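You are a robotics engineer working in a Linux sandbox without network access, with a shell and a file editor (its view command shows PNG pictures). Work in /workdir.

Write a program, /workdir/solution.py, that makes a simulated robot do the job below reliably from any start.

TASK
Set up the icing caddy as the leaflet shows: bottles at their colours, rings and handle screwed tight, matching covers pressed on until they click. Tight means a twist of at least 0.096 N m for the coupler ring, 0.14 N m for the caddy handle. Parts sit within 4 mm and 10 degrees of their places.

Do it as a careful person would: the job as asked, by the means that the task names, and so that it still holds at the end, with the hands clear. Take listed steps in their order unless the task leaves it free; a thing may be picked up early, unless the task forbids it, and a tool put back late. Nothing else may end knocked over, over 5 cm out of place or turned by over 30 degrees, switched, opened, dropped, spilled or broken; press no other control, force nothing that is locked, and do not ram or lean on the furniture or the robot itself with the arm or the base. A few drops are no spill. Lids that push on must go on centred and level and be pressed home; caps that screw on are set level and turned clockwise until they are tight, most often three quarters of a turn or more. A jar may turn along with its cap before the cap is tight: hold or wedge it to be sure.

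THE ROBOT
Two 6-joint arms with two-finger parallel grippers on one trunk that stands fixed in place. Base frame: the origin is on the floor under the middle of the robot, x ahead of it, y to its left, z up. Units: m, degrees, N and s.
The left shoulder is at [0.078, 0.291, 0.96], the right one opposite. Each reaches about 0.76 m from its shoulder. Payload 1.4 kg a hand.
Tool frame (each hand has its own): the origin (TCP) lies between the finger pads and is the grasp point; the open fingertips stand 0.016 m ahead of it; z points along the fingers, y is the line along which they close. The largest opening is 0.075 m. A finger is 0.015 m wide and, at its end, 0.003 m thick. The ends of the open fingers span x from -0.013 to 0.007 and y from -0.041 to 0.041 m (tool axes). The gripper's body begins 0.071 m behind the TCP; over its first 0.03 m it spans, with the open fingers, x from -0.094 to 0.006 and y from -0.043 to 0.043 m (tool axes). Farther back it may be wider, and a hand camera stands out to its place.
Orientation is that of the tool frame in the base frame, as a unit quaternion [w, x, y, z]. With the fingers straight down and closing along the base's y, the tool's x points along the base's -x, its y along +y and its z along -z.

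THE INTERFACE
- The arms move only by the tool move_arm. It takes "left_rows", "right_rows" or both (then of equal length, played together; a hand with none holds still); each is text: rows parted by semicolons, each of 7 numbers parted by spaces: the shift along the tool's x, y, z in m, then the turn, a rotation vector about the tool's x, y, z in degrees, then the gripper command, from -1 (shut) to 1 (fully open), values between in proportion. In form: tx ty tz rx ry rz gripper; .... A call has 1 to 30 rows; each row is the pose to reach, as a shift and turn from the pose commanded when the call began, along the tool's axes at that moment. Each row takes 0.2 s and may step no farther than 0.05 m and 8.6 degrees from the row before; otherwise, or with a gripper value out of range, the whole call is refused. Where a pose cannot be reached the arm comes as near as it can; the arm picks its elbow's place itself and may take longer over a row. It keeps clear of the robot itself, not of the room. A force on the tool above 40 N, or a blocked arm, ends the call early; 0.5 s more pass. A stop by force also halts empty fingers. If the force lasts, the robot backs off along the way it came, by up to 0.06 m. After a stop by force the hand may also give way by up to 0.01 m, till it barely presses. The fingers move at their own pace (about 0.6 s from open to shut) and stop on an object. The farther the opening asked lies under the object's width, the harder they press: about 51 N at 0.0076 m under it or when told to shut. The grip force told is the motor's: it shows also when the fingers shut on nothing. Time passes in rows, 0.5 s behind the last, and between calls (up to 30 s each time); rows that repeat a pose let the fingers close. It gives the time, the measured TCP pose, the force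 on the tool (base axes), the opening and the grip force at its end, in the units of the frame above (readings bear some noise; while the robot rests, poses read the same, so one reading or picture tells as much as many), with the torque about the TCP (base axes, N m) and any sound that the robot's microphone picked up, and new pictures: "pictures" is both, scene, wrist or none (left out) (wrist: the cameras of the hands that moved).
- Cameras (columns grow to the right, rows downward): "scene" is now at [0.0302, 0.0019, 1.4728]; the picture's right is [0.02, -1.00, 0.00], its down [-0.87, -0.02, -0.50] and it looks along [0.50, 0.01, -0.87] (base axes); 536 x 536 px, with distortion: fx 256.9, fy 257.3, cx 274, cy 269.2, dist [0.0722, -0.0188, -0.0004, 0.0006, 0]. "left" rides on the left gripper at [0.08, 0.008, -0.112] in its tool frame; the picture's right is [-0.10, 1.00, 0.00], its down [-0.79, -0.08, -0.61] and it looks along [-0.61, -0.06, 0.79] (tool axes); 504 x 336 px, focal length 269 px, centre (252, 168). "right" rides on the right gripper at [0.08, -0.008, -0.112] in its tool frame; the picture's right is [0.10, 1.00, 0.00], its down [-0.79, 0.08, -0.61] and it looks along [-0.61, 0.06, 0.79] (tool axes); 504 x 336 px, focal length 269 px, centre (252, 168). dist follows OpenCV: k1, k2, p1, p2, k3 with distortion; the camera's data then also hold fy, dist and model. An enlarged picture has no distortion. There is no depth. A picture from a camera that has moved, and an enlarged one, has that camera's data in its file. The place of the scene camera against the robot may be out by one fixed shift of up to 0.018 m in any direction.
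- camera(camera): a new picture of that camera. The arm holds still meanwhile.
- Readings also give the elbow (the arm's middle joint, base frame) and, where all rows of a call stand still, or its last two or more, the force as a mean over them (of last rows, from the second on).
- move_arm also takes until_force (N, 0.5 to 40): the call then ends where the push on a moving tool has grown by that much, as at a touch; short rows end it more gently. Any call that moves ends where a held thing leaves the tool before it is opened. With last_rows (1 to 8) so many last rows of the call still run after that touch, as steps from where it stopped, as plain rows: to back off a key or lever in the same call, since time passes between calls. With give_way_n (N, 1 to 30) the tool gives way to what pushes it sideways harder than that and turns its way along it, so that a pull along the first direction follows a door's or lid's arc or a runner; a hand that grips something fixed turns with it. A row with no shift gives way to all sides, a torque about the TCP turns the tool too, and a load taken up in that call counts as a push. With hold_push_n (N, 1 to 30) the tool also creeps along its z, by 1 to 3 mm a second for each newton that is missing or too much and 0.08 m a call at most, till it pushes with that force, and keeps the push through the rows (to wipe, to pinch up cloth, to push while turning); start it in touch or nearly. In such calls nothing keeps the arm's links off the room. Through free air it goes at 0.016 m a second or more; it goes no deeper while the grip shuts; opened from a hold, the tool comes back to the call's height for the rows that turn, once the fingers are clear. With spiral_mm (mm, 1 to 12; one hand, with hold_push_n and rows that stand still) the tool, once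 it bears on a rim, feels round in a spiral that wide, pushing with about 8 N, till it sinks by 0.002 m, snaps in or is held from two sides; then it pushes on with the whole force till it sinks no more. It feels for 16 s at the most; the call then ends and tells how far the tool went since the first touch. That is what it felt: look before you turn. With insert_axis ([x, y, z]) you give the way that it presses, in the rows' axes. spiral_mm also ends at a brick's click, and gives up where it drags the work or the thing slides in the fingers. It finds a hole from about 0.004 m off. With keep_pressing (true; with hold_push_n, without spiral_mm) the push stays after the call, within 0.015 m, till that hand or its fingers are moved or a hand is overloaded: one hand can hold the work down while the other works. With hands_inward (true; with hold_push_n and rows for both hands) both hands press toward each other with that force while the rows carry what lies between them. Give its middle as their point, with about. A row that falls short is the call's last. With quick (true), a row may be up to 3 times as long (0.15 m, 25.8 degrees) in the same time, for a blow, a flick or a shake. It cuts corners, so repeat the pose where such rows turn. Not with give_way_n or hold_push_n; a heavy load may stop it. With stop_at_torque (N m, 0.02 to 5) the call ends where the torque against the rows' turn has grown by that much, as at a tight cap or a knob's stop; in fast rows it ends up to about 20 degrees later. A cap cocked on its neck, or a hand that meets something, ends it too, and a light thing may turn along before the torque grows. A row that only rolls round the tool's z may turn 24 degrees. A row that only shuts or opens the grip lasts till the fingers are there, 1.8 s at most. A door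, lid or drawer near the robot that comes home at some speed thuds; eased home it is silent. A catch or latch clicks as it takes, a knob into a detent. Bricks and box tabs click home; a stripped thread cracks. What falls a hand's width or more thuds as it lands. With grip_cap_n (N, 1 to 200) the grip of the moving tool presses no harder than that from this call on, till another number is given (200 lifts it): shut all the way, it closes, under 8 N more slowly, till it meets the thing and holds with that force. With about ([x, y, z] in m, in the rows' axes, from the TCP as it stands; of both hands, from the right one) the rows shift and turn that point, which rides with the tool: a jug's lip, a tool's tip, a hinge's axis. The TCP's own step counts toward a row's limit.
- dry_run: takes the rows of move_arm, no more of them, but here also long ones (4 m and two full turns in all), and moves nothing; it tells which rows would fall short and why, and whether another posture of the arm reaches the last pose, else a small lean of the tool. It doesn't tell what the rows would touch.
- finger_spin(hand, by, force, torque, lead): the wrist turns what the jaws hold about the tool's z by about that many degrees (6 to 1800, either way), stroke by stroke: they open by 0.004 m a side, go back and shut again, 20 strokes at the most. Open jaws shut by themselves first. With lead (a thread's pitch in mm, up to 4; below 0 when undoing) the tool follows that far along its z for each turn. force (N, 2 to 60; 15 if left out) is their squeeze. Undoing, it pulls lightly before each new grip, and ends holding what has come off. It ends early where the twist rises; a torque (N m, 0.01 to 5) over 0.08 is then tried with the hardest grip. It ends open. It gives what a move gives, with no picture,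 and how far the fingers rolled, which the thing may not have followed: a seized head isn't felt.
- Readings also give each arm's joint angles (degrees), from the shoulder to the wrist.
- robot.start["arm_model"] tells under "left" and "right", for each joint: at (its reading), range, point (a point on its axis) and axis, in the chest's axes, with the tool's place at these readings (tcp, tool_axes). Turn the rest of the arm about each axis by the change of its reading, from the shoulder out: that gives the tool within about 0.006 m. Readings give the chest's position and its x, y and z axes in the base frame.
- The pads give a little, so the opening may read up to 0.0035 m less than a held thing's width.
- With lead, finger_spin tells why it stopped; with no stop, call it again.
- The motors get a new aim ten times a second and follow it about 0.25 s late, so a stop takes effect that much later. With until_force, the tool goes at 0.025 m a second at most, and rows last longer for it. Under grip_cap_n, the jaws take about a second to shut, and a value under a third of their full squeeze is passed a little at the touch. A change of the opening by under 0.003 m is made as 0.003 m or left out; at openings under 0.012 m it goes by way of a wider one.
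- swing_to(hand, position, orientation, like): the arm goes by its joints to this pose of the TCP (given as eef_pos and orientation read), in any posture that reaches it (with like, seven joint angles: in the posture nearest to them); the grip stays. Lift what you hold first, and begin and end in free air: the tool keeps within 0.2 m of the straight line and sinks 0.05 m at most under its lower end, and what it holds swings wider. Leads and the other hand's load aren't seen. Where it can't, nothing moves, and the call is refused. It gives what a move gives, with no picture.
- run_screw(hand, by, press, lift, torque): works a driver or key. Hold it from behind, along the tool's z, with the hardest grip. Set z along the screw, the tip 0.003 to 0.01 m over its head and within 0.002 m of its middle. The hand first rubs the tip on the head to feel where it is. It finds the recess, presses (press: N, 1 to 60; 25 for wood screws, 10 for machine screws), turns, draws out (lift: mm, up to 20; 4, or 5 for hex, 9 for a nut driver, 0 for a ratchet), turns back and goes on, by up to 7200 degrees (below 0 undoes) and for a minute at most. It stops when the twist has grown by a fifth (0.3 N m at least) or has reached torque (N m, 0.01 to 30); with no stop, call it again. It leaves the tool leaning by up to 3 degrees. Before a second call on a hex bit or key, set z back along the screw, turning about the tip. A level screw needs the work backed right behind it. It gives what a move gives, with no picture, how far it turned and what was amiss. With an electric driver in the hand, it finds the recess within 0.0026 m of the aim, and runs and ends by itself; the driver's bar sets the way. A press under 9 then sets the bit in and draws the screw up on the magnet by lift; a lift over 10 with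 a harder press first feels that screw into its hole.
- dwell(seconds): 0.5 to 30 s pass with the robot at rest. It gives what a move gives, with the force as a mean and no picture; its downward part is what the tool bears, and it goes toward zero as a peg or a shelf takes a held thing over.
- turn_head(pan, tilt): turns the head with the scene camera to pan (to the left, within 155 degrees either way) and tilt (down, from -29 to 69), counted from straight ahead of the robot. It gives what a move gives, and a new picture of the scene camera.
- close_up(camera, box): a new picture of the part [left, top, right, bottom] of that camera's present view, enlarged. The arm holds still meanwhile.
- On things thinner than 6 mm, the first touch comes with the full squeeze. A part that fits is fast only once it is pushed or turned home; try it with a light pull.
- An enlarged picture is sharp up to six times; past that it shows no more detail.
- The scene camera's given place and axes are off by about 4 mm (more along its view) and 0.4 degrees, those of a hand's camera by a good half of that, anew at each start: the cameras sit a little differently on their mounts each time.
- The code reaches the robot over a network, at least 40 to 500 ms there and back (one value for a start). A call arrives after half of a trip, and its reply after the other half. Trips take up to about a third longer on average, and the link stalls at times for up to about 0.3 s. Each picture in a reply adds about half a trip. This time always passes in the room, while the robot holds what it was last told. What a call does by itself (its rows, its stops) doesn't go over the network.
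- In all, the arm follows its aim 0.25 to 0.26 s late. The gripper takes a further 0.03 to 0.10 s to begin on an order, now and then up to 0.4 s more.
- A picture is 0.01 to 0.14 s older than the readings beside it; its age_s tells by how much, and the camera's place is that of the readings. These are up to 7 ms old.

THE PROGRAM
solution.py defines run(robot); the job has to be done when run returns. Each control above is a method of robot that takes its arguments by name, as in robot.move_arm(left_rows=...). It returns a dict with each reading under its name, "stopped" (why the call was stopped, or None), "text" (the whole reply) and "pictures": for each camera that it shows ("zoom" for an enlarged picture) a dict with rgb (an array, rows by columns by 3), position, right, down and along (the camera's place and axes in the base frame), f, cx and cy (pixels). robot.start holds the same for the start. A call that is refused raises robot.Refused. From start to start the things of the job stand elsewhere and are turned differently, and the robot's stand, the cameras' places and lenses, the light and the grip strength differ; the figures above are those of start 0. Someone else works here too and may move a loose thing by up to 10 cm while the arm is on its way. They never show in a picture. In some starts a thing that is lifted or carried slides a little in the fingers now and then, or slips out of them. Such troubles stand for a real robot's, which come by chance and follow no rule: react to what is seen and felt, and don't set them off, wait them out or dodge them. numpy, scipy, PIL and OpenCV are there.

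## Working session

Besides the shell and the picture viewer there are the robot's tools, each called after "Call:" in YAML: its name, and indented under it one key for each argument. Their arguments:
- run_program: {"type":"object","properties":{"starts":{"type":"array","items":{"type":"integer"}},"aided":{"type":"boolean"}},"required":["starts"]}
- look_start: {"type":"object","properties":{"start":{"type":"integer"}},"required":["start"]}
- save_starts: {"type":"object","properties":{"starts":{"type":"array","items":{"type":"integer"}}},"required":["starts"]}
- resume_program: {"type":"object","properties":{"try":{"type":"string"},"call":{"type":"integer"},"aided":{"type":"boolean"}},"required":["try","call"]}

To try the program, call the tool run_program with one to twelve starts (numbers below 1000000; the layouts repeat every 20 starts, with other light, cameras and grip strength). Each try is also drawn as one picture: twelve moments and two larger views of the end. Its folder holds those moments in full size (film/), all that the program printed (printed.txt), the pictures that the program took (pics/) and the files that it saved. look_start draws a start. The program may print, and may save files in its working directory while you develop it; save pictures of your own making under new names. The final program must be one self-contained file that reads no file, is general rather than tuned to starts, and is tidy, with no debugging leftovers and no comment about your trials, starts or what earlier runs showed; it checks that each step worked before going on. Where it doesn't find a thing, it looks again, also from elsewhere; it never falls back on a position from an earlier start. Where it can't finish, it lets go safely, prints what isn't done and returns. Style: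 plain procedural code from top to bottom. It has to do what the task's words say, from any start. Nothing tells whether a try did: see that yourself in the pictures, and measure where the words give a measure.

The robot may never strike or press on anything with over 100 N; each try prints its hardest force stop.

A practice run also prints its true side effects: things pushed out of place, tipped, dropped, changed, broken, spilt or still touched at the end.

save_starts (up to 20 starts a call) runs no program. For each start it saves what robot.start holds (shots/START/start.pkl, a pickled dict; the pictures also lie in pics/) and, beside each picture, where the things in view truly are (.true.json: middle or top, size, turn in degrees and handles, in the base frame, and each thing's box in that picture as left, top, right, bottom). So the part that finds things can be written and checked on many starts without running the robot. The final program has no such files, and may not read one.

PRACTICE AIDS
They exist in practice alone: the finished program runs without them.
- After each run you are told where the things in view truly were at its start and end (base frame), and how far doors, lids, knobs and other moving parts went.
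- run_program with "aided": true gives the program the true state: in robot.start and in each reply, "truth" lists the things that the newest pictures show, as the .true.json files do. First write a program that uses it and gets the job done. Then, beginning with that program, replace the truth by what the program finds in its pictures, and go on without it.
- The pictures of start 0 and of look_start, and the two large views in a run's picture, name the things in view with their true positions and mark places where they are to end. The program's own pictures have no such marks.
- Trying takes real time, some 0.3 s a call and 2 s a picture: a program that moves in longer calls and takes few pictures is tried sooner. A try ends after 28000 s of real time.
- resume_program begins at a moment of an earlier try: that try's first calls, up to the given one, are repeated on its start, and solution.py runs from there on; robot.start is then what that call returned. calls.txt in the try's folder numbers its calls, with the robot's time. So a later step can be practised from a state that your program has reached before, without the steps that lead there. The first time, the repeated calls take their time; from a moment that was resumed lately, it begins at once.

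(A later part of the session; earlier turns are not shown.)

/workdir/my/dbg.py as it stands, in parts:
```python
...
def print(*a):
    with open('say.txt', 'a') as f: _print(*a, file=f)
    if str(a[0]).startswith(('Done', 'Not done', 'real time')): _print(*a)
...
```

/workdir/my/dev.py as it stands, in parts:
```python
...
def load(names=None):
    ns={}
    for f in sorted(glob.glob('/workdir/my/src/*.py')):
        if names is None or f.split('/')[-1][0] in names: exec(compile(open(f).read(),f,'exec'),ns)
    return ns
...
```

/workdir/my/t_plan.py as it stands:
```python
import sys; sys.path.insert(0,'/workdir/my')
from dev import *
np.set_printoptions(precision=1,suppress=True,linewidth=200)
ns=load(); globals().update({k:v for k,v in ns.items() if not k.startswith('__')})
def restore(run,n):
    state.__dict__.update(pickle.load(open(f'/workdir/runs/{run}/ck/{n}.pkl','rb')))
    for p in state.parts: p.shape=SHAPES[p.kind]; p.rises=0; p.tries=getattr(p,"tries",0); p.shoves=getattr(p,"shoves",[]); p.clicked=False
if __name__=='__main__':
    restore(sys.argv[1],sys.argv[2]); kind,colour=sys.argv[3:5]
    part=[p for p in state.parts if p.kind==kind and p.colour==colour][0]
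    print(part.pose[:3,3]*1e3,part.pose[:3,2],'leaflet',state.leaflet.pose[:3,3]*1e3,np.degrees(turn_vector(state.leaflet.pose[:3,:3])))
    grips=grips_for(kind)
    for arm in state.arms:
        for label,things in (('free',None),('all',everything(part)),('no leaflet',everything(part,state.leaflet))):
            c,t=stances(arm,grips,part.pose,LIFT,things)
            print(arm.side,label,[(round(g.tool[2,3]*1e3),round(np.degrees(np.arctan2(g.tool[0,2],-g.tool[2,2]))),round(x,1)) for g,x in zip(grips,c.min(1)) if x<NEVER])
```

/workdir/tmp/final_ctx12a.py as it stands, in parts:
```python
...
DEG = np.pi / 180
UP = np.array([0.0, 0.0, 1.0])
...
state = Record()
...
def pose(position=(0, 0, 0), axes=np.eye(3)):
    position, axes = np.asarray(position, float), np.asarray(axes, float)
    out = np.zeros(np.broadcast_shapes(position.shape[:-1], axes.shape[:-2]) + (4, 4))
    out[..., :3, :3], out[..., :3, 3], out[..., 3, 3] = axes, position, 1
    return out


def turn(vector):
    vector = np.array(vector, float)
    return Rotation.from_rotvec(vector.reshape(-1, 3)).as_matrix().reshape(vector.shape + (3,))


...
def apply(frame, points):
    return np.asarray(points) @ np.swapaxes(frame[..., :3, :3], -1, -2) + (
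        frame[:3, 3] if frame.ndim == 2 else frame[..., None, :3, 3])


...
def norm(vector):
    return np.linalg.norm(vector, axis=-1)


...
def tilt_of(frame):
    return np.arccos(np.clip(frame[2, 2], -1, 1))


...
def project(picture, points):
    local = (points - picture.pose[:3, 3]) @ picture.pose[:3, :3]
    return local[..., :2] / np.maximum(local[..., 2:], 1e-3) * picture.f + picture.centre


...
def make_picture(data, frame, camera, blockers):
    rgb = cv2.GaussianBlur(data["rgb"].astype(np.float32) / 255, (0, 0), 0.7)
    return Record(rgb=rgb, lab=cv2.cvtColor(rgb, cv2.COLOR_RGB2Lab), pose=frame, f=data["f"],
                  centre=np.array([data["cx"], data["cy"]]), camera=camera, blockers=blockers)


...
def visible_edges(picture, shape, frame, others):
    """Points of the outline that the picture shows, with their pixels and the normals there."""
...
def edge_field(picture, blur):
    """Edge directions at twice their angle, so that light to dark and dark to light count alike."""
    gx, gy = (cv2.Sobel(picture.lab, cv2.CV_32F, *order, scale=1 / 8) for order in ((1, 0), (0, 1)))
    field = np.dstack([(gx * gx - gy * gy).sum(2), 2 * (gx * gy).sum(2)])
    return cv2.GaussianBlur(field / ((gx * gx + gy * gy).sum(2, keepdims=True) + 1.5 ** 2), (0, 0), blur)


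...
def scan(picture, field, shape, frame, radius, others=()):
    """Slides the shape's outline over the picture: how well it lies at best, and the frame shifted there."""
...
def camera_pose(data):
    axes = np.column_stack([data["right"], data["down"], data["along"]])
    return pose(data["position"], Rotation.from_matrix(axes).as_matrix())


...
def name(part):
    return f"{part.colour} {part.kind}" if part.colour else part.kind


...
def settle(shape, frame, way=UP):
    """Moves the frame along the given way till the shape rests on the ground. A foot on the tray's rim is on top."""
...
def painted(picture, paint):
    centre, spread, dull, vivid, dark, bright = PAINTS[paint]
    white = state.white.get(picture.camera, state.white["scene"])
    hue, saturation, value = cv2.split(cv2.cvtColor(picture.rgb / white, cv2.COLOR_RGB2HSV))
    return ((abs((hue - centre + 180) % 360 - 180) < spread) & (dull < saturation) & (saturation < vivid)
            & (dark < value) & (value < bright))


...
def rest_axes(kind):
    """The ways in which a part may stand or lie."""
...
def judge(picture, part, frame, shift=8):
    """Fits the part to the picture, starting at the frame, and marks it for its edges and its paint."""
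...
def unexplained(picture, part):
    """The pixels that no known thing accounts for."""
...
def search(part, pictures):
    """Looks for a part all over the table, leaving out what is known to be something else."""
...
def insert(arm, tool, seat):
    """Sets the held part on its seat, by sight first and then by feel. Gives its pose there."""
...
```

View /workdir/tmp/m.png

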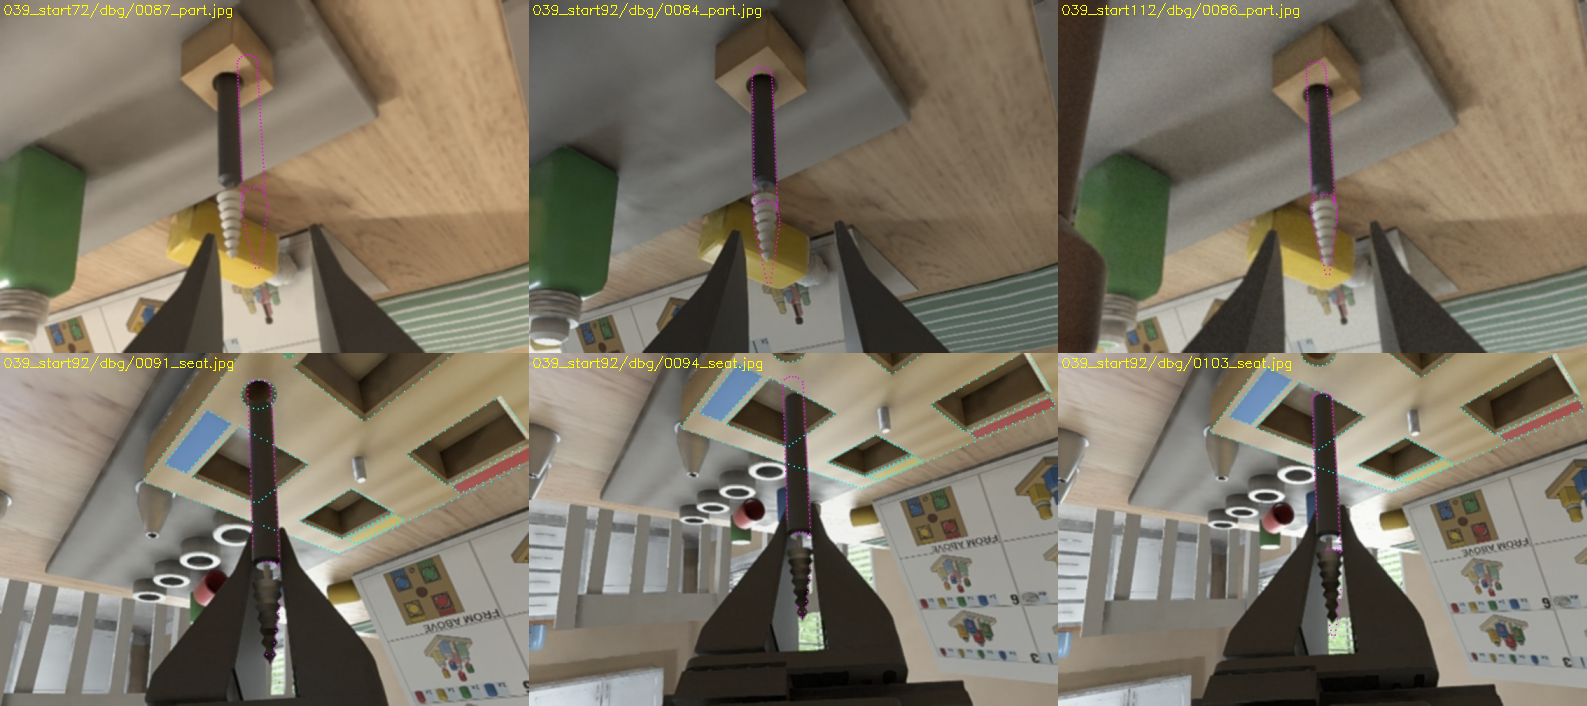

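```bash
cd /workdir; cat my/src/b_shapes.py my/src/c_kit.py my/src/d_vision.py
```

```text
# ---------------------------------------------------------------- shapes

def sections(rows, count, stretch):
    """Cross-sections (height, half width[, corner radius]) in mm, as rings of points."""
    angle = (np.arange(count) + 0.5) * 2 * np.pi / count
    cos, sin = np.cos(angle), np.sin(angle)
    rings = []
    for row in rows:
        height, half, corner = row[0], row[1], row[-1]
        rings.append(np.column_stack([np.sign(cos) * (half - corner) + corner * cos,
                                      np.sign(sin) * (half - corner + stretch) + corner * sin,
                                      np.full(count, height)]))
    return np.array(rings) * MM


def strokes(start, end, first, second, sharp, spacing):
    """Samples of straight edges: point, direction, the normals of the two faces, sharpness."""
    length = norm(end - start)
    count = np.maximum(np.round(length / spacing), 1).astype(int)
    edge = np.repeat(np.arange(len(start)), count)
    share = (np.arange(len(edge)) - (np.cumsum(count) - count)[edge] + 0.5) / count[edge]
    table = np.column_stack([start, unit(end - start), first, second, sharp])[edge]
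    table[:, :3] += (end - start)[edge] * share[:, None]
    return table[length[edge] > 0.2 * MM]


def loft_edges(rows, stretch, spacing):
    rings = sections(rows, 12 if rows[0][-1] < 1 < rows[0][1] else 40 if rows[0][1] > 6 else 20, stretch)
    following = np.roll(rings, -1, axis=1)
    faces = unit(np.cross(following[1:] - rings[:-1], rings[1:] - following[:-1]))
    caps = np.concatenate([np.broadcast_to(-UP, faces[:1].shape), faces, np.broadcast_to(UP, faces[:1].shape)])
    tables = []
    for edge in ((rings, following, caps[:-1], caps[1:]),
                 (rings[:-1], rings[1:], np.roll(faces, 1, axis=1), faces)):
        start, end, first, second = (part.reshape(-1, 3) for part in edge)
        tables.append(strokes(start, end, first, second, (first * second).sum(1) < 0.6, spacing))
    return np.vstack(tables)


def mark(height, facing, half, corner=None, centre=(0, 0), stretch=0, spacing=2 * MM):
    """An outline on a level face: the rim of a hole or of a label."""
    count = 4 if corner == 0 else max(16, 4 * int(half * 0.8))
    ring = sections([(height, half, half if corner is None else corner)], count, stretch)[0]
    ring += np.array([*centre, 0]) * MM
    normal = np.tile(UP * facing, (count, 1))
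    return strokes(ring, np.roll(ring, -1, axis=0), normal, normal, np.ones(count), spacing)


def hull_planes(points):
    planes = ConvexHull(points).equations
    return planes[np.unique(planes.round(4), axis=0, return_index=True)[1]]


def solid(lofts, marks=(), stretch=0, spacing=2 * MM):
    """A shape made of convex lofts: edges for the cameras, planes and skin points for clearance."""
    edges = np.vstack([loft_edges(rows, stretch, spacing) for rows in lofts] + list(marks))
    pieces = [sections(rows, 12, stretch).reshape(-1, 3) for rows in lofts]
    skin = edges[np.unique(np.round(edges[:, :3] / (9 * MM)), axis=0, return_index=True)[1], :3]
    low, high = edges[:, 2].min(), edges[:, 2].max()
    middle = np.array([0, 0, (low + high) / 2])
    return Record(edges=edges, pieces=pieces, hulls=[hull_planes(piece) for piece in pieces], skin=skin,
                  corners=np.vstack(pieces), height=high, middle=middle, size=norm(edges[:, :3] - middle).max())


def box(half_x, half_y, low, high, marks=(), spacing=4 * MM):
    return solid([[(low, half_x, 0.1), (high, half_x, 0.1)]], marks, half_y - half_x, spacing)


# ---------------------------------------------------------------- the kit and the gripper (sizes in mm)

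SOCKETS = np.array([[42, 42, 0], [42, -42, 0], [-42, 42, 0], [-42, -42, 0]]) * MM
LABELS = SOCKETS * [75 / 42, 1, 0]
BRUSH_HOLE = np.array([-68, 0, 0]) * MM
CADDY_HEIGHT, TRAY_HEIGHT = 32.3 * MM, 12 * MM

CADDY = solid([[(-32.3, 85, 0.1), (0, 85, 0.1)]],
              [mark(0, 1, 23.15, 0, socket[:2] / MM, spacing=4 * MM) for socket in SOCKETS]
              + [mark(0, 1, 6.5, 0, label[:2] / MM, 15.5, 4 * MM) for label in LABELS]
              + [mark(0, 1, 7.25, None, BRUSH_HOLE[:2] / MM, spacing=4 * MM)], spacing=5 * MM)
CADDY.edges = CADDY.edges[CADDY.edges[:, 2] > -0.1 * MM]
TRAY = box(120, 339.5, -12, 0, spacing=3 * MM)
HOLDER, PEG = box(14.5, 14.5, 0, 20), solid([[(0, 3.3), (14, 3.3)]])
HOLDER_PLACE, PEG_PLACE = np.array([[30, 300, 0], [-75, 300, 0]]) * MM
LEAFLET = box(1.5, 210, 0, 300, spacing=8 * MM)
STAND = box(215, 500, -300, 0, spacing=0.1)

SHAPES = {
    "brush": solid([[(0, 4.8), (74, 4.8)], [(74, 4.8), (81, 5.5), (109, 0.5)]]),
    "bottle": solid([[(0, 19, 5.4), (1.3, 19.95, 6.4), (76.3, 19.95, 6.4), (85.8, 13.9, 11)],
                     [(85.8, 13.9), (99.7, 13.9)], [(99.7, 9.6), (107.7, 9.6), (110.8, 6.4)]], [mark(110.8, 1, 5)]),
    "tip": solid([[(0.1, 12), (12.7, 12), (37.9, 3.95)]],
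                 [mark(0.1, 1, 13.9), mark(37.9, 1, 3.4), mark(0, -1, 13.9), mark(0, -1, 10.5)]),
    "ring": solid([[(0, 18.8), (15.4, 18.8), (16.5, 17.8)]],
                  [mark(16.5, 1, 17.8), mark(16.5, 1, 12.35), mark(0, -1, 15)]),
    "cover": solid([[(0, 15.5), (37, 15.5), (40, 13.5)]], [mark(40, 1, 13.5), mark(0, -1, 13.5)]),
    "handle": solid([[(0, 7.45), (134.4, 7.45)],
                     [(134.4, 7.45), (142.7, 15.25), (158, 15.25), (160.4, 14.3), (162, 11.7)]]),
}
STEM = solid([[(0, 7.45), (25, 7.45)], [(25, 7.45), (90, 7.45)]])
STEM.edges = STEM.edges[(STEM.edges[:, 2] < 0.1 * MM) | (STEM.edges[:, 5] != 0)]


def block(rows, spacing):
    """A convex piece of the gripper from rows (z, x from, x to, y from, y to): its planes and its skin."""
    rows = np.array(rows, float)
    counts = np.ceil([np.ptp(rows[:, 1:3]), np.ptp(rows[:, 3:]), np.ptp(rows[:, 0])] / np.float64(spacing))
    share = np.stack(np.meshgrid(*(np.linspace(0, 1, int(count) + 1) for count in counts)), -1).reshape(-1, 3)
    share = share[(share % 1 == 0).any(1)]
    z, x0, x1, y0, y1 = (rows[0] + share[:, 2:] * (rows[1] - rows[0])).T
    skin = np.column_stack([x0 + share[:, 0] * (x1 - x0), y0 + share[:, 1] * (y1 - y0), z]) * MM
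    return Record(planes=hull_planes(skin), skin=skin)


FINGER = [block([(16, -6, 7, 0, 3), (-15, -33, 7, 0, 6)], 6),
          block([(-15, -33, 7, 0, 6), (-48, -70, 7, 0, 18)], 11),
          block([(-48, -70, 7, 0, 18), (-58, -98, 7, 0, 24)], 14),
          block([(-58, -98, 7, 0, 28), (-80, -98, 7, 0, 28)], 22)]
PALM = [block([(-65, -98, 7, -47, 47), (-100, -98, 7, -47, 47)], 13),
        block([(-100, -76, -12, -31, 31), (-205, -76, -12, -31, 31)], 21),
        block([(-121, -12, 78, -14, 14), (-133, -12, 78, -14, 14)], 14)]
CAMERA_PLACE = np.array([90, 0, -125]) * MM
CAMERA_SKIN = apply(pose(CAMERA_PLACE, turn([0, -38 * DEG, 0])),
                    block([(z, -14, 14, -22, 22) for z in (-14, 15)], 15).skin)
# The motor that stands out from the wrist, and the forearm's end, round the wrist's middle.
WRIST_SKIN = np.vstack([sections([(height, 37) for height in (35, 56, 78, 100)], 12, 0).reshape(-1, 3), [0, 0, 0.1],
                        sections([(-36, 22), (0, 40)], 8, 0).reshape(-1, 3) - [0.074, 0, 0]])
# ---------------------------------------------------------------- pictures and edge fitting

def project(picture, points):
    local = (points - picture.pose[:3, 3]) @ picture.pose[:3, :3]
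    return local[..., :2] / np.maximum(local[..., 2:], 1e-3) * picture.f + picture.centre


def inside(picture, pixels, border=3):
    height, width = picture.lab.shape[:2]
    return (pixels > border).all(-1) & (pixels < [width - border, height - border]).all(-1)


def sample(image, pixels):
    grid = pixels.reshape(-1, pixels.shape[-2], 2).astype(np.float32) - 0.5
    values = cv2.remap(image, grid, None, cv2.INTER_LINEAR, borderMode=cv2.BORDER_REPLICATE)
    return values.reshape(pixels.shape[:-1] + image.shape[2:])


def make_picture(data, frame, camera, blockers):
    rgb = cv2.GaussianBlur(data["rgb"].astype(np.float32) / 255, (0, 0), 0.7)
    return Record(rgb=rgb, lab=cv2.cvtColor(rgb, cv2.COLOR_RGB2Lab), pose=frame, f=data["f"],
                  centre=np.array([data["cx"], data["cy"]]), camera=camera, blockers=blockers)


def placed(hulls, frame):
    return [planes @ inverse(frame) for planes in hulls]


def hidden(hulls, eye, points, slack=0.4 * MM):
    """Which points lie behind or in one of the convex hulls, seen from the eye."""
    out = np.zeros(len(points), bool)
    for planes in hulls:
        far = points @ planes[:, :3].T + planes[:, 3] + slack
        near = planes[:, :3] @ eye + planes[:, 3] + slack
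        share = near / (near - far + 1e-12)
        enter = np.where(near > 0, share, 0).max(1)
        leave = np.where(far > 0, share, 1).min(1)
        out |= (enter < leave) & ~((near > 0) & (far > 0)).any(1)
    return out


def outline(shape, frame, eye):
    """The edge samples of a shape that face the eye, in the shape's frame."""
    eye = apply(inverse(frame), eye)
    edges = shape.edges
    first, second = (((eye - edges[:, :3]) * edges[:, k:k + 3]).sum(1) > 0 for k in (6, 9))
    edges = edges[(first != second) | (first & (edges[:, 12] > 0))]
    return edges[~hidden(shape.hulls, eye, edges[:, :3])]


def visible_edges(picture, shape, frame, others):
    """Points of the outline that the picture shows, with their pixels and the normals there."""
    eye = picture.pose[:3, 3]
    edges = outline(shape, frame, eye)
    points = apply(frame, edges[:, :3])
    pixels = project(picture, points)
    along = project(picture, points + edges[:, 3:6] @ frame[:3, :3].T * MM) - pixels
    keep = inside(picture, pixels) & (norm(along) > 0.25 * picture.f * MM / norm(points - eye))
    keep[keep] = ~hidden(picture.blockers + list(others), eye, points[keep], -0.3 * MM)
    cells = np.round(pixels[keep] * norm(points[:1] - eye).sum() / picture.f / (1.5 * MM)) @ [1, 1j]
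    keep = np.flatnonzero(keep)[np.unique(cells, return_index=True)[1]]
    return edges[keep, :3], pixels[keep], unit(along[keep])[:, ::-1] * [1, -1]


def find_edges(picture, pixels, normals, reach):
    """Along each normal, the offset in pixels to the likeliest colour edge, and that edge's strength."""
    steps = np.arange(-np.ceil(reach) - 1, np.ceil(reach) + 1.1, 0.5)
    lines = pixels[:, None] + steps[:, None] * normals[:, None]
    across = normals[:, None, ::-1] * [1, -1]
    profile = sum(sample(picture.lab, lines + k * across) for k in (-1.5, 0, 1.5)) / 3
    slope = norm(profile[:, 2:] - profile[:, :-2])
    before, here, after = slope[:, :-2], slope[:, 1:-1], slope[:, 2:]
    merit = ((here >= before) & (here > after)) * here / (here + 3) * np.exp(-0.5 * (steps[2:-2] / reach) ** 2)
    row, best = np.arange(len(pixels)), merit.argmax(1)
    before, here, after = before[row, best], here[row, best], after[row, best]
    offset = steps[2:-2][best] + 0.25 * (before - after) / np.minimum(before - 2 * here + after, -1e-6)
    return np.clip(offset, -reach - 1, reach + 1), np.where(merit[row, best] > 0, here, 0)


def edge_terms(picture, shape, frame, pivot, reach, others):
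    """Normal equations for a shift of the shape and a turn about the pivot, and how well its edges lie."""
    local, pixels, normals = visible_edges(picture, shape, frame, others)
    if len(local) < 6:
        return np.zeros((6, 6)), np.zeros(6), np.zeros(0)
    points = apply(frame, local)
    depth = (points - picture.pose[:3, 3]) @ picture.pose[:3, 2]
    scale = picture.f / np.median(depth)
    reach = max(reach * scale, 1.5)
    offset, strength = find_edges(picture, pixels, normals, reach)
    slant = -((pixels - picture.centre) * normals).sum(1)
    push = np.column_stack([normals * picture.f, slant]) / depth[:, None] @ picture.pose[:3, :3].T
    rows = np.column_stack([push, np.cross(points - pivot, push)])
    trust = np.clip((strength - 0.5) / 1.5, 0, 1)
    spread = max(reach / 3, 0.5)
    weight = trust / (1 + (offset / spread) ** 2) / (2 * spread) ** 2
    support = strength / (strength + 1.5) * np.exp(-0.5 * (offset / max(0.5 * MM * scale, 0.7)) ** 2)
    return rows.T @ (rows * weight[:, None]), rows.T @ (offset * weight), support


def doubt(shift, tilt, axes=np.eye(3)):
    """Covariance of a pose from standard deviations in mm and degrees along the given axes."""
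    deviation = np.r_[np.broadcast_to(shift, 3) * MM, np.broadcast_to(tilt, 3) * DEG]
    basis = np.kron(np.eye(2), axes)
    return basis @ np.diag(deviation ** 2) @ basis.T


def fit(pictures, shape, frame, prior, reach=4 * MM, others=(), pivot=None, start=None):
    """Moves the shape from the expected frame, within the prior, till its edges lie on those in the pictures."""
    pivot = apply(frame, shape.middle) if pivot is None else pivot
    anchor = apply(inverse(frame), pivot)
    stiffness = np.linalg.inv(prior)
    current = frame if start is None else start
    while True:
        centre = apply(current, anchor)
        change = np.r_[centre - pivot, turn_vector(current[:3, :3] @ frame[:3, :3].T)]
        terms = [edge_terms(picture, shape, current, centre, reach, others) for picture in pictures]
        information = sum(term[0] for term in terms)
        if reach < 0.45 * MM:
            break
        step = np.linalg.solve(information + stiffness, sum(term[1] for term in terms) - stiffness @ change)
        current = shifted(turned(current, step[3:], centre), step[:3])
        reach *= 0.75
    support = np.concatenate([term[2] for term in terms])
    return Record(pose=current, pivot=centre, count=len(support), support=support.sum() / (len(support) + 3),
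                  doubt=np.linalg.inv(information + stiffness))


def onto_level(picture, pixels, height):
    """Where the rays through the pixels meet a level plane."""
    rays = np.concatenate([(pixels - picture.centre) / picture.f, np.ones_like(pixels[..., :1])], -1)
    rays = rays @ picture.pose[:3, :3].T
    return picture.pose[:3, 3] + rays * (height - picture.pose[2, 3]) / np.minimum(rays[..., 2:], -1e-3)


def edge_field(picture, blur):
    """Edge directions at twice their angle, so that light to dark and dark to light count alike."""
    gx, gy = (cv2.Sobel(picture.lab, cv2.CV_32F, *order, scale=1 / 8) for order in ((1, 0), (0, 1)))
    field = np.dstack([(gx * gx - gy * gy).sum(2), 2 * (gx * gy).sum(2)])
    return cv2.GaussianBlur(field / ((gx * gx + gy * gy).sum(2, keepdims=True) + 1.5 ** 2), (0, 0), blur)


def doubled(normals):
    return np.column_stack([normals[:, 0] ** 2 - normals[:, 1] ** 2, 2 * normals.prod(1)])


def scan(picture, field, shape, frame, radius, others=()):
    """Slides the shape's outline over the picture: how well it lies at best, and the frame shifted there."""
    pixels, normals = visible_edges(picture, shape, frame, others)[1:]
    if len(pixels) < 12:
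        return 0.0, frame
    corner = pixels.min(0).astype(int)
    column, row = (pixels - corner).astype(int).T
    stamp = np.zeros((row.max() + 1, column.max() + 1, 2), np.float32)
    np.add.at(stamp, (row, column), doubled(normals))
    middle = apply(frame, shape.middle)
    slide = int(radius * picture.f / norm(middle - picture.pose[:3, 3])) + 1
    crop = np.float32([[1, 0, slide - corner[0]], [0, 1, slide - corner[1]]])
    size = (stamp.shape[1] + 2 * slide, stamp.shape[0] + 2 * slide)
    window = cv2.warpAffine(field, crop, size, None, cv2.INTER_NEAREST)
    _, score, _, peak = cv2.minMaxLoc(cv2.matchTemplate(window, stamp, cv2.TM_CCORR))
    found = onto_level(picture, project(picture, middle) + np.array(peak) - slide, middle[2])
    return score / (len(pixels) + 5), shifted(frame, found - middle)


def best_scans(picture, shape, frames, radius, count, blur=1.5, others=()):
    field = edge_field(picture, blur)
    results = sorted((scan(picture, field, shape, frame, radius, others) for frame in frames), key=lambda r: -r[0])
    return [frame for _, frame in results[:count]]
```

```bash
cd /workdir && grep -vE "  caddy|reach |lower|  seat|  held" runs/039_start92/say.txt | sed -n '36,110p' | cut -c1-190; for s in 74 114 94; do echo == $s; grep -E "search .*bottle|check .*bottle|PLAN .*bottle|SHOVE|part .*bottle|Setback|width" runs/039_start$s/say.txt | cut -c1-150 | head -44; done
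```

```text
[207]   part brush 0.55 123 [-0.71  2.01 -0.71] [-0.12  0.1  -0.92]
[209]   width 9.0 9.6
[218]    ALL [('tipush', [407, -13, 828], 148, 168)]
Setback: something is in the way of the right hand.
=== CHECKPOINT 218 brush None t 609
[225]   put [-3.09 -1.28  4.35]
[237] PLAN brush right 60 8.3 1 [ 24.  42. 110.  55.  93.  -6.] [ 25.  22. 131. -23.  49. -31.]
[241]   part brush 0.6 125 [-1.85 -1.06  0.59] [-0.8   1.39 -0.76]
[244]   width 9.0 9.6
[248]    ALL [('tipush', [409, 1, 852], 147, 172)]
Setback: the brush lies badly in the fingers.
=== CHECKPOINT 248 brush None t 681
[254]   put [-3.27 -2.42  1.94]
[266] PLAN brush left -50 6.8 1 [ 56.  55.  70.  54.  55. -92.] [ 65.  54.  78.  52. 139. -83.]
[271]   part brush 0.17 109 [-0.9   1.2  -0.13] [ 0.07 -0.07 -0.27]
[271]    ALL [('tipush', [317, -149, 759], -75, 90)]
Setback: the brush is not where it was.
=== CHECKPOINT 271 brush None t 732
[286] search brush 0.37 False
[287]   sits scene 0.2 74 [ 0.16 -0.6   0.07] 0.5
[290] around brush 0.21
[293] around brush 0.43
[296] around brush 0.5
[299] around brush 0.5
[305] around brush 0.5
[308] around brush 0.5
[311] around brush 0.5
[314] around brush 0.51
[317] around brush 0.51
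[320] around brush 0.51
[324] around brush 0.51
[328] around brush 0.51
[328] SHOVE brush 24.9 [(1.4, 15.5, 'right', [-46.0, 81.0], 0, 0), (1.3, 17.9, 'right', [-34.0, 59.0], 0, 0), (2.4, 19.3, 'right', [-37.0, -22.0], 0, 0), (1.1, 22.7, 'right', [-21.0, 37.0], 
[334]   part brush 0.33 119 [2.68 3.89 8.98] [0.4  0.33 0.12]
[334]    ALL [('tipush', [317, -149, 759], -75, 90)]
Setback: the brush is not where it was.
=== CHECKPOINT 334 brush None t 906
[348] search brush 0.41 (array([0.48, 0.06, 0.82]), np.float64(93.0))
[348] PLAN brush right -50 7.3 1 [ 57.  50.  74.  39. 132.  46.] [ 61.  46.  94.  41. 139. -88.]
[352]   part brush 0.4 105 [-0.43 11.46 -1.85] [-0.03  1.42  0.87]
[352]    ALL [('tipush', [317, -149, 759], -75, 90)]
Setback: the brush is not where it was.
=== CHECKPOINT 352 brush None t 927
[366] search brush 0.36 False
[367]   sits scene 0.19 74 [ 0.23 -0.28  0.18] 0.4
[370] around brush 0.18
[373] around brush 0.5
[376] around brush 0.5
[379] around brush 0.5
[385] around brush 0.5
[388] around brush 0.5
[391] around brush 0.5
[394] around brush 0.51
[397] around brush 0.51
[400] around brush 0.51
[404] around brush 0.51
[408] around brush 0.51
[408] SHOVE brush 22.8 [(3.4, 13.7, 'right', [-46.0, 81.0], 0, 0), (3.1, 15.7, 'right', [-34.0, 59.0], 0, 0), (2.6, 16.7, 'right', [-37.0, -22.0], 0, 0), (2.9, 18.1, 'right', [-21.0, 37.0], 
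[414]   part brush 0.3 119 [3.36 3.74 8.82] [-0.2  -0.15  0.65]
[414]    ALL [('tipush', [317, -149, 759], -75, 90)]
Setback: the brush is not where it was.
=== CHECKPOINT 414 brush None t 1103
[428] search brush 0.42 (array([0.39, 0.06, 0.81]), np.float64(85.0))
[428] PLAN brush left 90 13.5 2 [31. 48. 70. 56. 92. 30.] [ -7.  21. 130.  27.  90.  23.]
[432]   part brush 0.41 124 [-2.62  1.01  0.22] [-0.06 -4.37  0.33]
[432]    ALL [('tipush', [317, -149, 759], -75, 90)]
Setback: the brush is not where it was.
=== CHECKPOINT 432 brush None t 1124
[446] search brush 0.35 False
[447]   sits scene 0.19 74 [ 0.14 -0.59  0.08] 0.3
[450] around brush 0.52
[453] around brush 0.52
[456] around brush 0.54
[459] around brush 0.54
[465] around brush 0.54
== 74
[15] search red bottle 0.66 (array([0.36, 0.07, 0.78]), np.float64(89.0))
[15] search yellow bottle 0.68 (array([0.54, 0.17, 0.77]), np.float64(0.0))
[15] search green bottle 0.69 (array([0.54, 0.09, 0.77]), np.float64(0.0))
[15] search blue bottle 0.37 False
[86] search blue bottle 0.35 False
[92]   width 8.9 9.6
[121] search blue bottle 0.36 False
[121] PLAN yellow bottle left 50 4.4 1 [  4.  52.  71.  54.  39. -88.] [ 50.  60.  58.  24. 126.  37.]
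[125]   part yellow bottle 0.73 192 [-0.42  2.29 -1.73] [-0.14 -0.05  1.53]
[128]   width 39.7 41.0
[156] search blue bottle 0.35 False
[156] PLAN red bottle right -100 10.2 2 [50. 59. 64. 63. 83. 36.] [ 18.  19. 136.  27.  99. -72.]
[160]   part red bottle 0.73 185 [-3.07 -0.06  2.61] [ 0.39  0.59 -0.02]
[162]   width 39.4 41.0
[176] check red bottle 0.25 0.75
[187] search red bottle 0.63 (array([ 0.33, -0.24,  0.78]), np.float64(89.0))
[187] search blue bottle 0.35 False
[187] PLAN red bottle right 60 7.9 1 [-21.  39. 113.  50.  70.  48.] [ 40.  35. 110. -19. 124.  23.]
[191]   part red bottle 0.77 169 [-2.79 -1.48  0.65] [ 1.25 -2.55  0.27]
[194]   width 42.4 41.0
Setback: the red bottle lies badly in the fingers.
[224] search blue bottle 0.36 False
[224] PLAN red bottle right 60 8.2 1 [-25.  56.  84.  73.  85.   2.] [ 40.  35. 110. -19. 124.  23.]
[228]   part red bottle 0.78 167 [-1.81 -2.68  2.12] [-1.77 -1.45  2.  ]
[230]   width 39.7 41.0
[258] search blue bottle 0.37 False
[299] PLAN blue bottle left 70 10.3 1 [ 27.  30. 110.  43.  84.  12.] [ 62.  46.  96. -15. 146.  33.]
[303]   part blue bottle 0.38 174 [-4.72 -4.33  0.96] [15.21  0.29  1.63]
Setback: the blue bottle is not where it was.
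[318] search blue bottle 0.36 False
[360] PLAN blue bottle right 90 10.6 2 [  68.   55.   68.   55.   90. -112.] [ 44.  21. 129.  28.  89. -46.]
[367]   part blue bottle 0.42 207 [ 1.18 -3.84 -1.01] [ 3.14  0.76 -0.4 ]
[369]   width 39.7 41.0
[389] PLAN blue bottle right 60 4.6 1 [ 52.  43. 104.  57. 103. -37.] [  9.  31. 113.  18.  31. -72.]
[393]   part blue bottle 0.64 180 [-2.44 -1.54  0.77] [-2.61 -1.4  -0.64]
[395]   width 39.7 41.0
[419] PLAN green bottle left 30 3.3 1 [ 27.  43.  83.  26. 102.  23.] [ 37.  42.  81.  36.  66. -49.]
[423]   part green bottle 0.67 259 [-1.54  0.4  -0.96] [ 0.15 -0.23  1.15]
[426]   width 39.4 41.0
[454]   width 23.0 23.6
[482]   width 22.7 23.6
[516]   width 22.7 23.6
[552]   width 23.0 23.6
== 114
[15] search red bottle 0.64 (array([0.34, 0.05, 0.78]), np.float64(90.0))
[15] search yellow bottle 0.69 (array([0.52, 0.15, 0.77]), np.float64(0.0))
[15] search green bottle 0.66 (array([0.52, 0.07, 0.77]), np.float64(0.0))
[15] search blue bottle 0.36 False
[83] search blue bottle 0.35 False
[90]   width 8.9 9.6
[120] search blue bottle 0.35 False
[120] PLAN yellow bottle left 50 4.4 1 [  5.  51.  72.  53.  39. -88.] [ 50.  59.  58.  24. 126.  37.]
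[124]   part yellow bottle 0.72 210 [-1.5   0.39 -0.43] [0.06 0.09 4.26]
[127]   width 39.4 41.0
[159] search blue bottle 0.31 False
[159] PLAN red bottle left -100 10.1 2 [ 39.  39. 101.  45.  82.  51.] [ 27.  21. 133.  30.  98. -63.]
[163]   part red bottle 0.7 178 [-3.98  0.81  1.89] [-1.23  1.47 -0.34]
[165]   width 39.4 41.0
[190] search blue bottle 0.3 False
[190] PLAN red bottle left 60 5.2 1 [-20.  31. 130.  33.  60.  65.] [ 46.  41.  97. -10. 128.  27.]
[194]   part red bottle 0.74 166 [-5.16 -0.37 -0.35] [ 1.22 -1.99  0.84]
[196]   width 39.4 41.0
[225] search blue bottle 0.33 False
[265] PLAN blue bottle left 50 7.5 2 [22. 47. 95. 62. 75. 23.] [ 49.  29. 121. -14.  60. -29.]
[269]   part blue bottle 0.19 200 [11.23 -6.94  2.36] [0.94 0.43 1.33]
Setback: the blue bottle is not where it was.
[285] search blue bottle 0.65 (array([0.3 , 0.19, 0.78]), np.float64(89.0))
[285] PLAN blue bottle left -110 14.0 2 [ 26.  33. 119.  48.  89. -10.] [-15.  21. 139.  24.  70.  74.]
[289]   part blue bottle 0.68 179 [-4.52  1.32  0.96] [ 2.87 -1.38 -0.57]
[292]   width 39.4 41.0
[313] PLAN blue bottle right -40 5.3 1 [ 59.  58.  74.   2.  64. -18.] [  6.  33. 110.  30.  50.  98.]
[317]   part blue bottle 0.67 221 [0.52 2.02 2.66] [ 0.98 -4.25 -0.24]
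[320]   width 39.4 41.0
[343] PLAN green bottle left 30 3.3 1 [ 28.  42.  83.  25. 102.  22.] [ 38.  42.  82.  35.  66. -48.]
[347]   part green bottle 0.67 258 [-0.96  0.26  0.11] [0.32 0.02 1.38]
[351]   width 39.4 41.0
[382]   width 22.7 23.6
[412]   width 23.0 23.6
[448]   width 22.7 23.6
[481]   width 23.0 23.6
== 94
[15] search red bottle 0.72 (array([0.34, 0.05, 0.77]), np.float64(90.0))
[15] search yellow bottle 0.7 (array([0.52, 0.15, 0.77]), np.float64(0.0))
[15] search green bottle 0.72 (array([0.52, 0.07, 0.77]), np.float64(0.0))
[15] search blue bottle 0.38 (array([0.33, 0.13, 0.78]), np.float64(95.0))
[89]   width 9.0 9.6
[112] PLAN yellow bottle left 50 4.4 1 [  4.  51.  72.  54.  39. -88.] [ 50.  59.  59.  24. 126.  37.]
[116]   part yellow bottle 0.7 194 [-0.78  2.52 -0.44] [ 0.19 -0.06  3.07]
[120]   width 39.4 41.0
[146] PLAN red bottle left -100 10.1 2 [ 38.  39. 101.  45.  82.  51.] [ 26.  20. 132.  30.  98. -64.]
[150]   part red bottle 0.74 183 [-2.61 -1.39  1.91] [-0.18  1.23 -0.38]
[152]   width 39.4 41.0
[172] PLAN red bottle left 50 4.4 1 [-21.  34. 129.  34.  55.  65.] [ 43.  44.  88.   6. 121.  31.]
[176]   part red bottle 0.76 194 [-3.35  1.55 -1.  ] [-1.57 -3.3  -0.91]
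[178]   width 39.6 41.0
[204] SHOVE blue bottle 2.8 [(-1.7, 1.0, 'right', [47.0, -81.0], 0, 0), (-1.9, 1.6, 'right', [-0.0, -93.0], 0, 0), (-1.7, 1.6, 'right', [34.0, -59.0],
[208]   part blue bottle 0.67 190 [-0.45  2.31  3.24] [-4.19  1.56  2.21]
[218] check blue bottle 0.2 0.85
[228] search blue bottle 0.73 (array([0.35, 0.07, 0.77]), np.float64(89.0))
[228] PLAN blue bottle left -90 10.1 2 [ 39.  34. 107.  39.  90.  48.] [ 62.  58.  63.  58.  90. -28.]
[232]   part blue bottle 0.73 220 [-2.35 -2.25  1.86] [-1.18  0.73 -0.66]
[235]   width 39.6 41.0
[254] PLAN blue bottle right 70 6.2 1 [ 54.  50.  85.  64.  98. -35.] [  6.  32. 114.  16.  20. -73.]
[258]   part blue bottle 0.7 156 [-1.33 -0.81  2.28] [ 0.19 -2.74  0.64]
[260]   width 39.6 41.0
[284] PLAN green bottle left 30 3.3 1 [ 28.  42.  83.  26. 102.  22.] [ 38.  41.  82.  36.  66. -49.]
[288]   part green bottle 0.63 258 [-1.67 -0.94  0.09] [-0.05 -0.07  1.25]
[292]   width 39.6 41.0
[324]   width 21.8 23.6
[351]   width 22.6 23.6
[384]   width 22.8 23.6
Setback: the tip is not where it was.
[435]   width 22.8 23.6
```

```bash
cd /workdir && cat my/src/g_look.py | sed -n 1,60p; cat > my/t_pic.py <<'EOF'
import sys; sys.path.insert(0,'/workdir/my')
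from t_plan import *
import os,re
ns['say']=lambda *a: None; ns['note']=lambda *a: None
_L={}
def log(run):
    if run not in _L: _L.clear(); _L[run]=pickle.load(open(f'/workdir/runs/{run}/log.pkl','rb'))
    return _L[run]
def data(run,n):
    v=dict(log(run)[n][2]['pictures']['zoom']); v['rgb']=cv2.imdecode(v['rgb'],1); return v
def head_pic(run,n):
    v=data(run,n); return make_picture(v,state.head_error@camera_pose(v),'scene',[])
def hand_pic(run,n,label='part'):
    P,B,F=pickle.load(open(f'/workdir/runs/{run}/dbg/{n:04d}_{label}.pkl','rb'))
    return make_picture(data(run,n),P,log(run)[n][1]['camera'],B),F
def heads(run,a,b): return [n for n in range(a,b+1) if log(run)[n][0]=='close_up' and log(run)[n][1]['camera']=='scene']
def cks(run): return sorted(int(f[:-4]) for f in os.listdir(f'/workdir/runs/{run}/ck'))
def draw(picture,items,scale=1.0):
    im=cv2.resize((np.clip(picture.rgb,0,1)**0.8*255).astype(np.uint8)[...,::-1],None,fx=scale,fy=scale,interpolation=cv2.INTER_CUBIC)
    for (shape,frame),col in zip(items,[(255,0,255),(255,255,0),(0,255,0),(0,0,255)]*5):
        for u,v in (visible_edges(picture,shape,frame,[])[1]*scale).astype(int): im[max(v-1,0):v+1,max(u-1,0):u+1]=col
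    return im
EOF
cat > tmp/t_b1.py <<'EOF'
import sys; sys.path.insert(0,'/workdir/my')
from t_pic import *
run='039_start92'; restore(run,271)
H=heads(run,272,286); print(H,[log(run)[n][1] for n in H[:2]])
pics=[head_pic(run,n) for n in H[1:]]
part=[p for p in state.parts if p.kind=='brush'][0]
print([(name(p),(p.pose[:3,3]*1e3).round()) for p in state.parts if p.pose is not None and p.kind=='tip'])
f=search(part,pics); print(f.mark,f.pose[:3,3]*1e3,f.pose[:3,2])
k=np.argmin([abs(project(p,np.array([.317,-.149,.76]))/p.lab.shape[1::-1]-.5).max() for p in pics]); p=pics[k]
m=(painted(p,'brush')&unexplained(p,part))[...,None]*np.uint8([255,255,255])
cv2.imwrite('/workdir/tmp/m.png',np.hstack([draw(p,[(part.shape,f.pose)]),m]))
EOF
python3 tmp/t_b1.py
```

```text
# ---------------------------------------------------------------- looking, and learning the arms' errors

def zoom_box(lens, frame, point, half):
    """The part of a camera's view that holds a ball round the point."""
    local = apply(inverse(frame), point)
    size = np.array(lens["rgb"].shape[1::-1])
    centre = local[:2] / local[2] * lens["f"] + [lens["cx"], lens["cy"]]
    reach = np.clip(half * lens["f"] * norm(local) / local[2] ** 2, size.min() / 12, size.min() / 2) * size / size.min()
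    centre = np.clip(centre, reach, size - reach)
    return [int(value) for value in np.r_[centre - reach, centre + reach]]


def head_look(point, half):
    box = zoom_box(state.head, state.head_error @ camera_pose(state.head), point, half)
    data = state.robot.close_up(camera="scene", box=box)["pictures"]["zoom"]
    blockers = sum(map(hand_hulls, state.arms), [])
    return make_picture(data, state.head_error @ camera_pose(data), "scene", blockers)


def hand_look(arm, point, half):
    box = zoom_box(arm.lens, true_camera(arm, arm.motors, arm.model), point, half)
    data = state.robot.close_up(camera=arm.side, box=box)["pictures"]["zoom"]
    arm.motors = solve(arm.sign, camera_pose(data) @ inverse(arm.mount))[0]
    return make_picture(data, true_camera(arm, arm.motors, arm.model), arm.side, hand_hulls(arm))


def hulls_of(things):
    return sum((placed(one.shape.hulls, one.pose) for one in things), [])


def level(frame):
    return pose(frame[:3, 3], turn(between(frame[:3, 2], UP)) @ frame[:3, :3])


def find_caddy():
    """Finds the caddy with the head camera, and sets that camera's pose right by it."""
    for pan in (0, 15, -15):
        state.head = state.robot.turn_head(pan=pan, tilt=55)["pictures"]["scene"]
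        state.head_error = np.eye(4)
        wide = head_look(np.array([0.5, 0.5 * np.tan(pan * DEG), 0.8]), 0.3)
        frames = [pose((x, y, 0.8), turn(UP * yaw * DEG)) for x in np.arange(0.3, 0.75, 0.1)
                  for y in np.arange(-0.3, 0.35, 0.1) for yaw in range(-32, 33, 4)]
        fits = [fit([wide], CADDY, frame, doubt(20, 1)) for frame in best_scans(wide, CADDY, frames, 0.06, 4, 2)]
        found = max(fits, key=lambda one: one.support)
        found = fit([head_look(found.pivot, 0.12)], CADDY, found.pose, doubt(10, 1))
        if found.support > 0.5:
            state.caddy.pose = level(found.pose)
            state.head_error = state.caddy.pose @ inverse(found.pose)
            state.table = found.pose[2, 3] - CADDY_HEIGHT - TRAY_HEIGHT
            return
    raise Trouble("the caddy was not found")


def views_of(arm, target, count):
    """Joint angles, as unlike as may be, from which the hand camera sees all round the target."""
    low, high = np.array([[-15, -20, 45, -20, 32, -95], [75, 55, 125, 75, 148, 95]]) * DEG
    joints = np.random.default_rng(1).uniform(low, high, (80000, 6))
    tools = forward(arm.sign, joints)
    cameras = tools @ arm.mount
    x, y, z = apply(inverse(cameras), target[None])[:, 0].T
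[275, 276, 277, 278, 279, 280, 281, 282, 283, 284, 285, 286] [{'camera': 'scene', 'box': [234, 230, 323, 319]}, {'camera': 'scene', 'box': [122, 237, 261, 376]}]
[('tip', array([ 620., -227.,  778.])), ('tip', array([ 328., -303.,  766.])), ('tip', array([ 332., -241.,  766.])), ('tip', array([ 424., -146.,  778.]))]
0.4383726988987502 [394.7  63.3 814.1] [ 1.  -0.   0.1]
```

View /workdir/tmp/m.png

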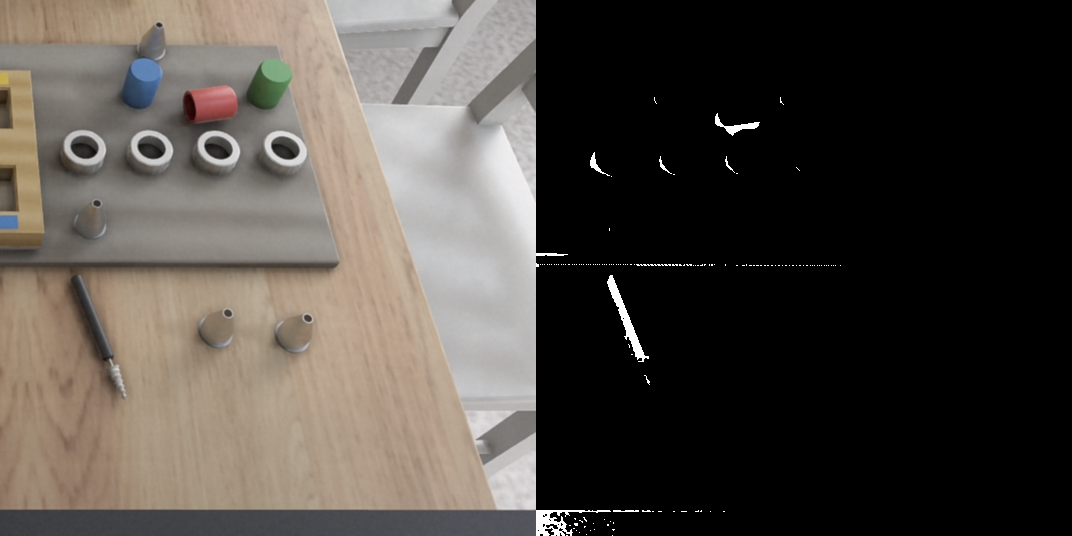

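```bash
cd /workdir && cat > tmp/t_b2.py <<'EOF'
import sys; sys.path.insert(0,'/workdir/my')
from t_pic import *
run='039_start92'; restore(run,271)
H=heads(run,272,286)
pics=[head_pic(run,n) for n in H[5:11]]
part=[p for p in state.parts if p.kind=='brush'][0]; part.pose=None
_j=ns['judge']
def j(picture,part,frame,shift=8):
    f=_j(picture,part,frame,shift); print('  ',(apply(frame,part.shape.middle)*1e3).round(),frame[:3,2].round(1),'->',(apply(f.pose,part.shape.middle)*1e3).round(),round(f.support,2),round(f.seen,2),round(f.mark,2)); return f
ns['judge']=j
_g=ns['guesses']
def g(*a):
    r=_g(*a); r2=sorted(r,key=lambda x:-x[0])
    print(len(r),[(round(s,2),(apply(f,part.shape.middle)[:2]*1e3).round().tolist()) for s,p,f in r2[:2]],[(round(s,2)) for s,p,f in r2 if norm(apply(f,part.shape.middle)[:2]-[.325,-.149])<.02][:3]); return r
ns['guesses']=g
f=search(part,pics)
print(len(rest_axes('brush')))
EOF
python3 tmp/t_b2.py
```

```text
210 [(0.35, [325.0, -141.0]), (0.35, [327.0, -141.0])] [0.35, 0.35, 0.32]
35 [(0.1, [471.0, -173.0]), (0.08, [464.0, -233.0])] []
0 [] []
175 [(0.15, [601.0, 384.0]), (0.14, [616.0, 385.0])] []
0 [] []
35 [(0.11, [513.0, 78.0]), (0.1, [511.0, 78.0])] []
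   [ 325. -141.  771.] [-1.  -0.2  0. ] -> [ 322. -142.  773.] 0.37 0.88 0.37
   [ 327. -141.  771.] [1.  0.2 0. ] -> [ 327. -141.  772.] 0.31 0.84 0.31
   [ 325. -133.  771.] [1. 0. 0.] -> [ 324. -134.  771.] 0.26 0.86 0.26
   [ 323. -153.  771.] [-0.9 -0.5  0. ] -> [ 322. -152.  773.] 0.25 0.86 0.25
   [386. -52. 783.] [-0.1  1.   0. ] -> [384. -52. 784.] 0.25 0.87 0.25
   [387. -34. 783.] [ 0.1 -1.   0. ] -> [389. -37. 782.] 0.32 0.85 0.32
   [ 343. -141.  771.] [0.9 0.5 0. ] -> [ 341. -140.  773.] 0.24 0.81 0.24
   [386. -17. 783.] [-0.1  1.   0. ] -> [387. -16. 782.] 0.3 0.82 0.3
   [388. -45. 783.] [0.1 1.  0. ] -> [390. -45. 783.] 0.29 0.82 0.29
   [386.  21. 783.] [-0.1 -1.   0. ] -> [387.  26. 782.] 0.27 0.82 0.27
   [387.   8. 783.] [0.1 1.  0. ] -> [389.  14. 782.] 0.29 0.84 0.29
   [ 326. -137.  771.] [-1.   0.2  0. ] -> [ 328. -137.  771.] 0.25 0.87 0.25
   [454.  78. 783.] [1. 0. 0.] -> [451.  73. 787.] 0.15 0.47 0.12
   [435.  67. 815.] [-1.  0.  0.] -> [436.  63. 816.] 0.36 0.89 0.36
   [385.  61. 782.] [-0.1  1.   0. ] -> [385.  60. 782.] 0.25 0.84 0.25
   [ 305. -131.  771.] [ 1.  -0.2  0. ] -> [ 304. -131.  771.] 0.23 0.86 0.23
   [386.  61. 782.] [ 0.1 -1.   0. ] -> [386.  63. 782.] 0.26 0.83 0.26
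   [410. 187. 783.] [-0.1 -1.   0. ] -> [410. 187. 783.] 0.23 0.75 0.23
   [ 328. -145.  771.] [-0.7 -0.7  0. ] -> [ 328. -144.  773.] 0.21 0.88 0.21
   [404. 192. 783.] [ 0.1 -1.   0. ] -> [404. 198. 785.] 0.21 0.89 0.21
   [ 343. -131.  771.] [0.7 0.7 0. ] -> [ 343. -131.  771.] 0.23 0.83 0.23
   [407. 170. 783.] [0.1 1.  0. ] -> [407. 171. 786.] 0.28 0.76 0.28
   [449.  67. 815.] [1. 0. 0.] -> [448.  63. 819.] 0.44 0.84 0.44
   [385.  62. 864.] [0. 0. 1.] -> [388.  62. 864.] 0.26 0.68 0.26
35
```

```bash
cd /workdir && cat > tmp/t_b3.py <<'EOF'
import sys; sys.path.insert(0,'/workdir/my')
from t_pic import *
run='039_start92'; restore(run,271)
H=heads(run,272,286)
pics=[head_pic(run,n) for n in H[5:11]]; p=pics[0]
part=[p for p in state.parts if p.kind=='brush'][0]; part.pose=None
ims=[]
for az in range(186,206,2):
    A=turn(UP*az*DEG)@turn([0,90*DEG,0]); fr=settle(part.shape,pose(np.array([.325,-.143,.77])-A@part.shape.middle,A))
    s,fr=scan(p,edge_field(p,1.5),part.shape,fr,0.03)
    f=judge(p,part,fr); print(az,round(s,2),round(f.support,2),f.pivot*1e3,np.degrees(np.arctan2(f.pose[1,2],f.pose[0,2]))%360,np.degrees(tilt_of(f.pose)))
    if az in (190,196,200): ims.append(draw(p,[(part.shape,f.pose)],4)[1050:1650,200:600])
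cv2.imwrite('/workdir/tmp/m.png',np.hstack(ims))
EOF
python3 tmp/t_b3.py
```

```text
186 0.41 0.37 [ 323.6 -143.   771.4] 189.339516209451 93.49130522727103
188 0.42 0.38 [ 323.3 -142.1  771.5] 191.67378899598918 93.52425811700009
190 0.48 0.37 [ 323.3 -142.   771.5] 192.10422963264395 94.25773299743827
192 0.48 0.35 [ 323.1 -141.7  771.7] 192.69995356175517 93.96530544796565
194 0.49 0.39 [ 323.7 -142.5  771.7] 195.21254948681644 91.09895969248771
196 0.5 0.6 [ 326.8 -145.4  770.9] 194.766120475477 87.0999645960938
198 0.49 0.34 [ 324.7 -144.2  771. ] 198.4486324666606 90.99476747535428
200 0.49 0.35 [ 324.5 -144.   770.9] 198.60719799708403 90.55023862972197
202 0.48 0.34 [ 324.5 -144.9  771.4] 199.8203444745581 89.94925580294355
204 0.44 0.27 [ 323.8 -144.2  771.5] 202.80662909340663 88.01354501507245
```

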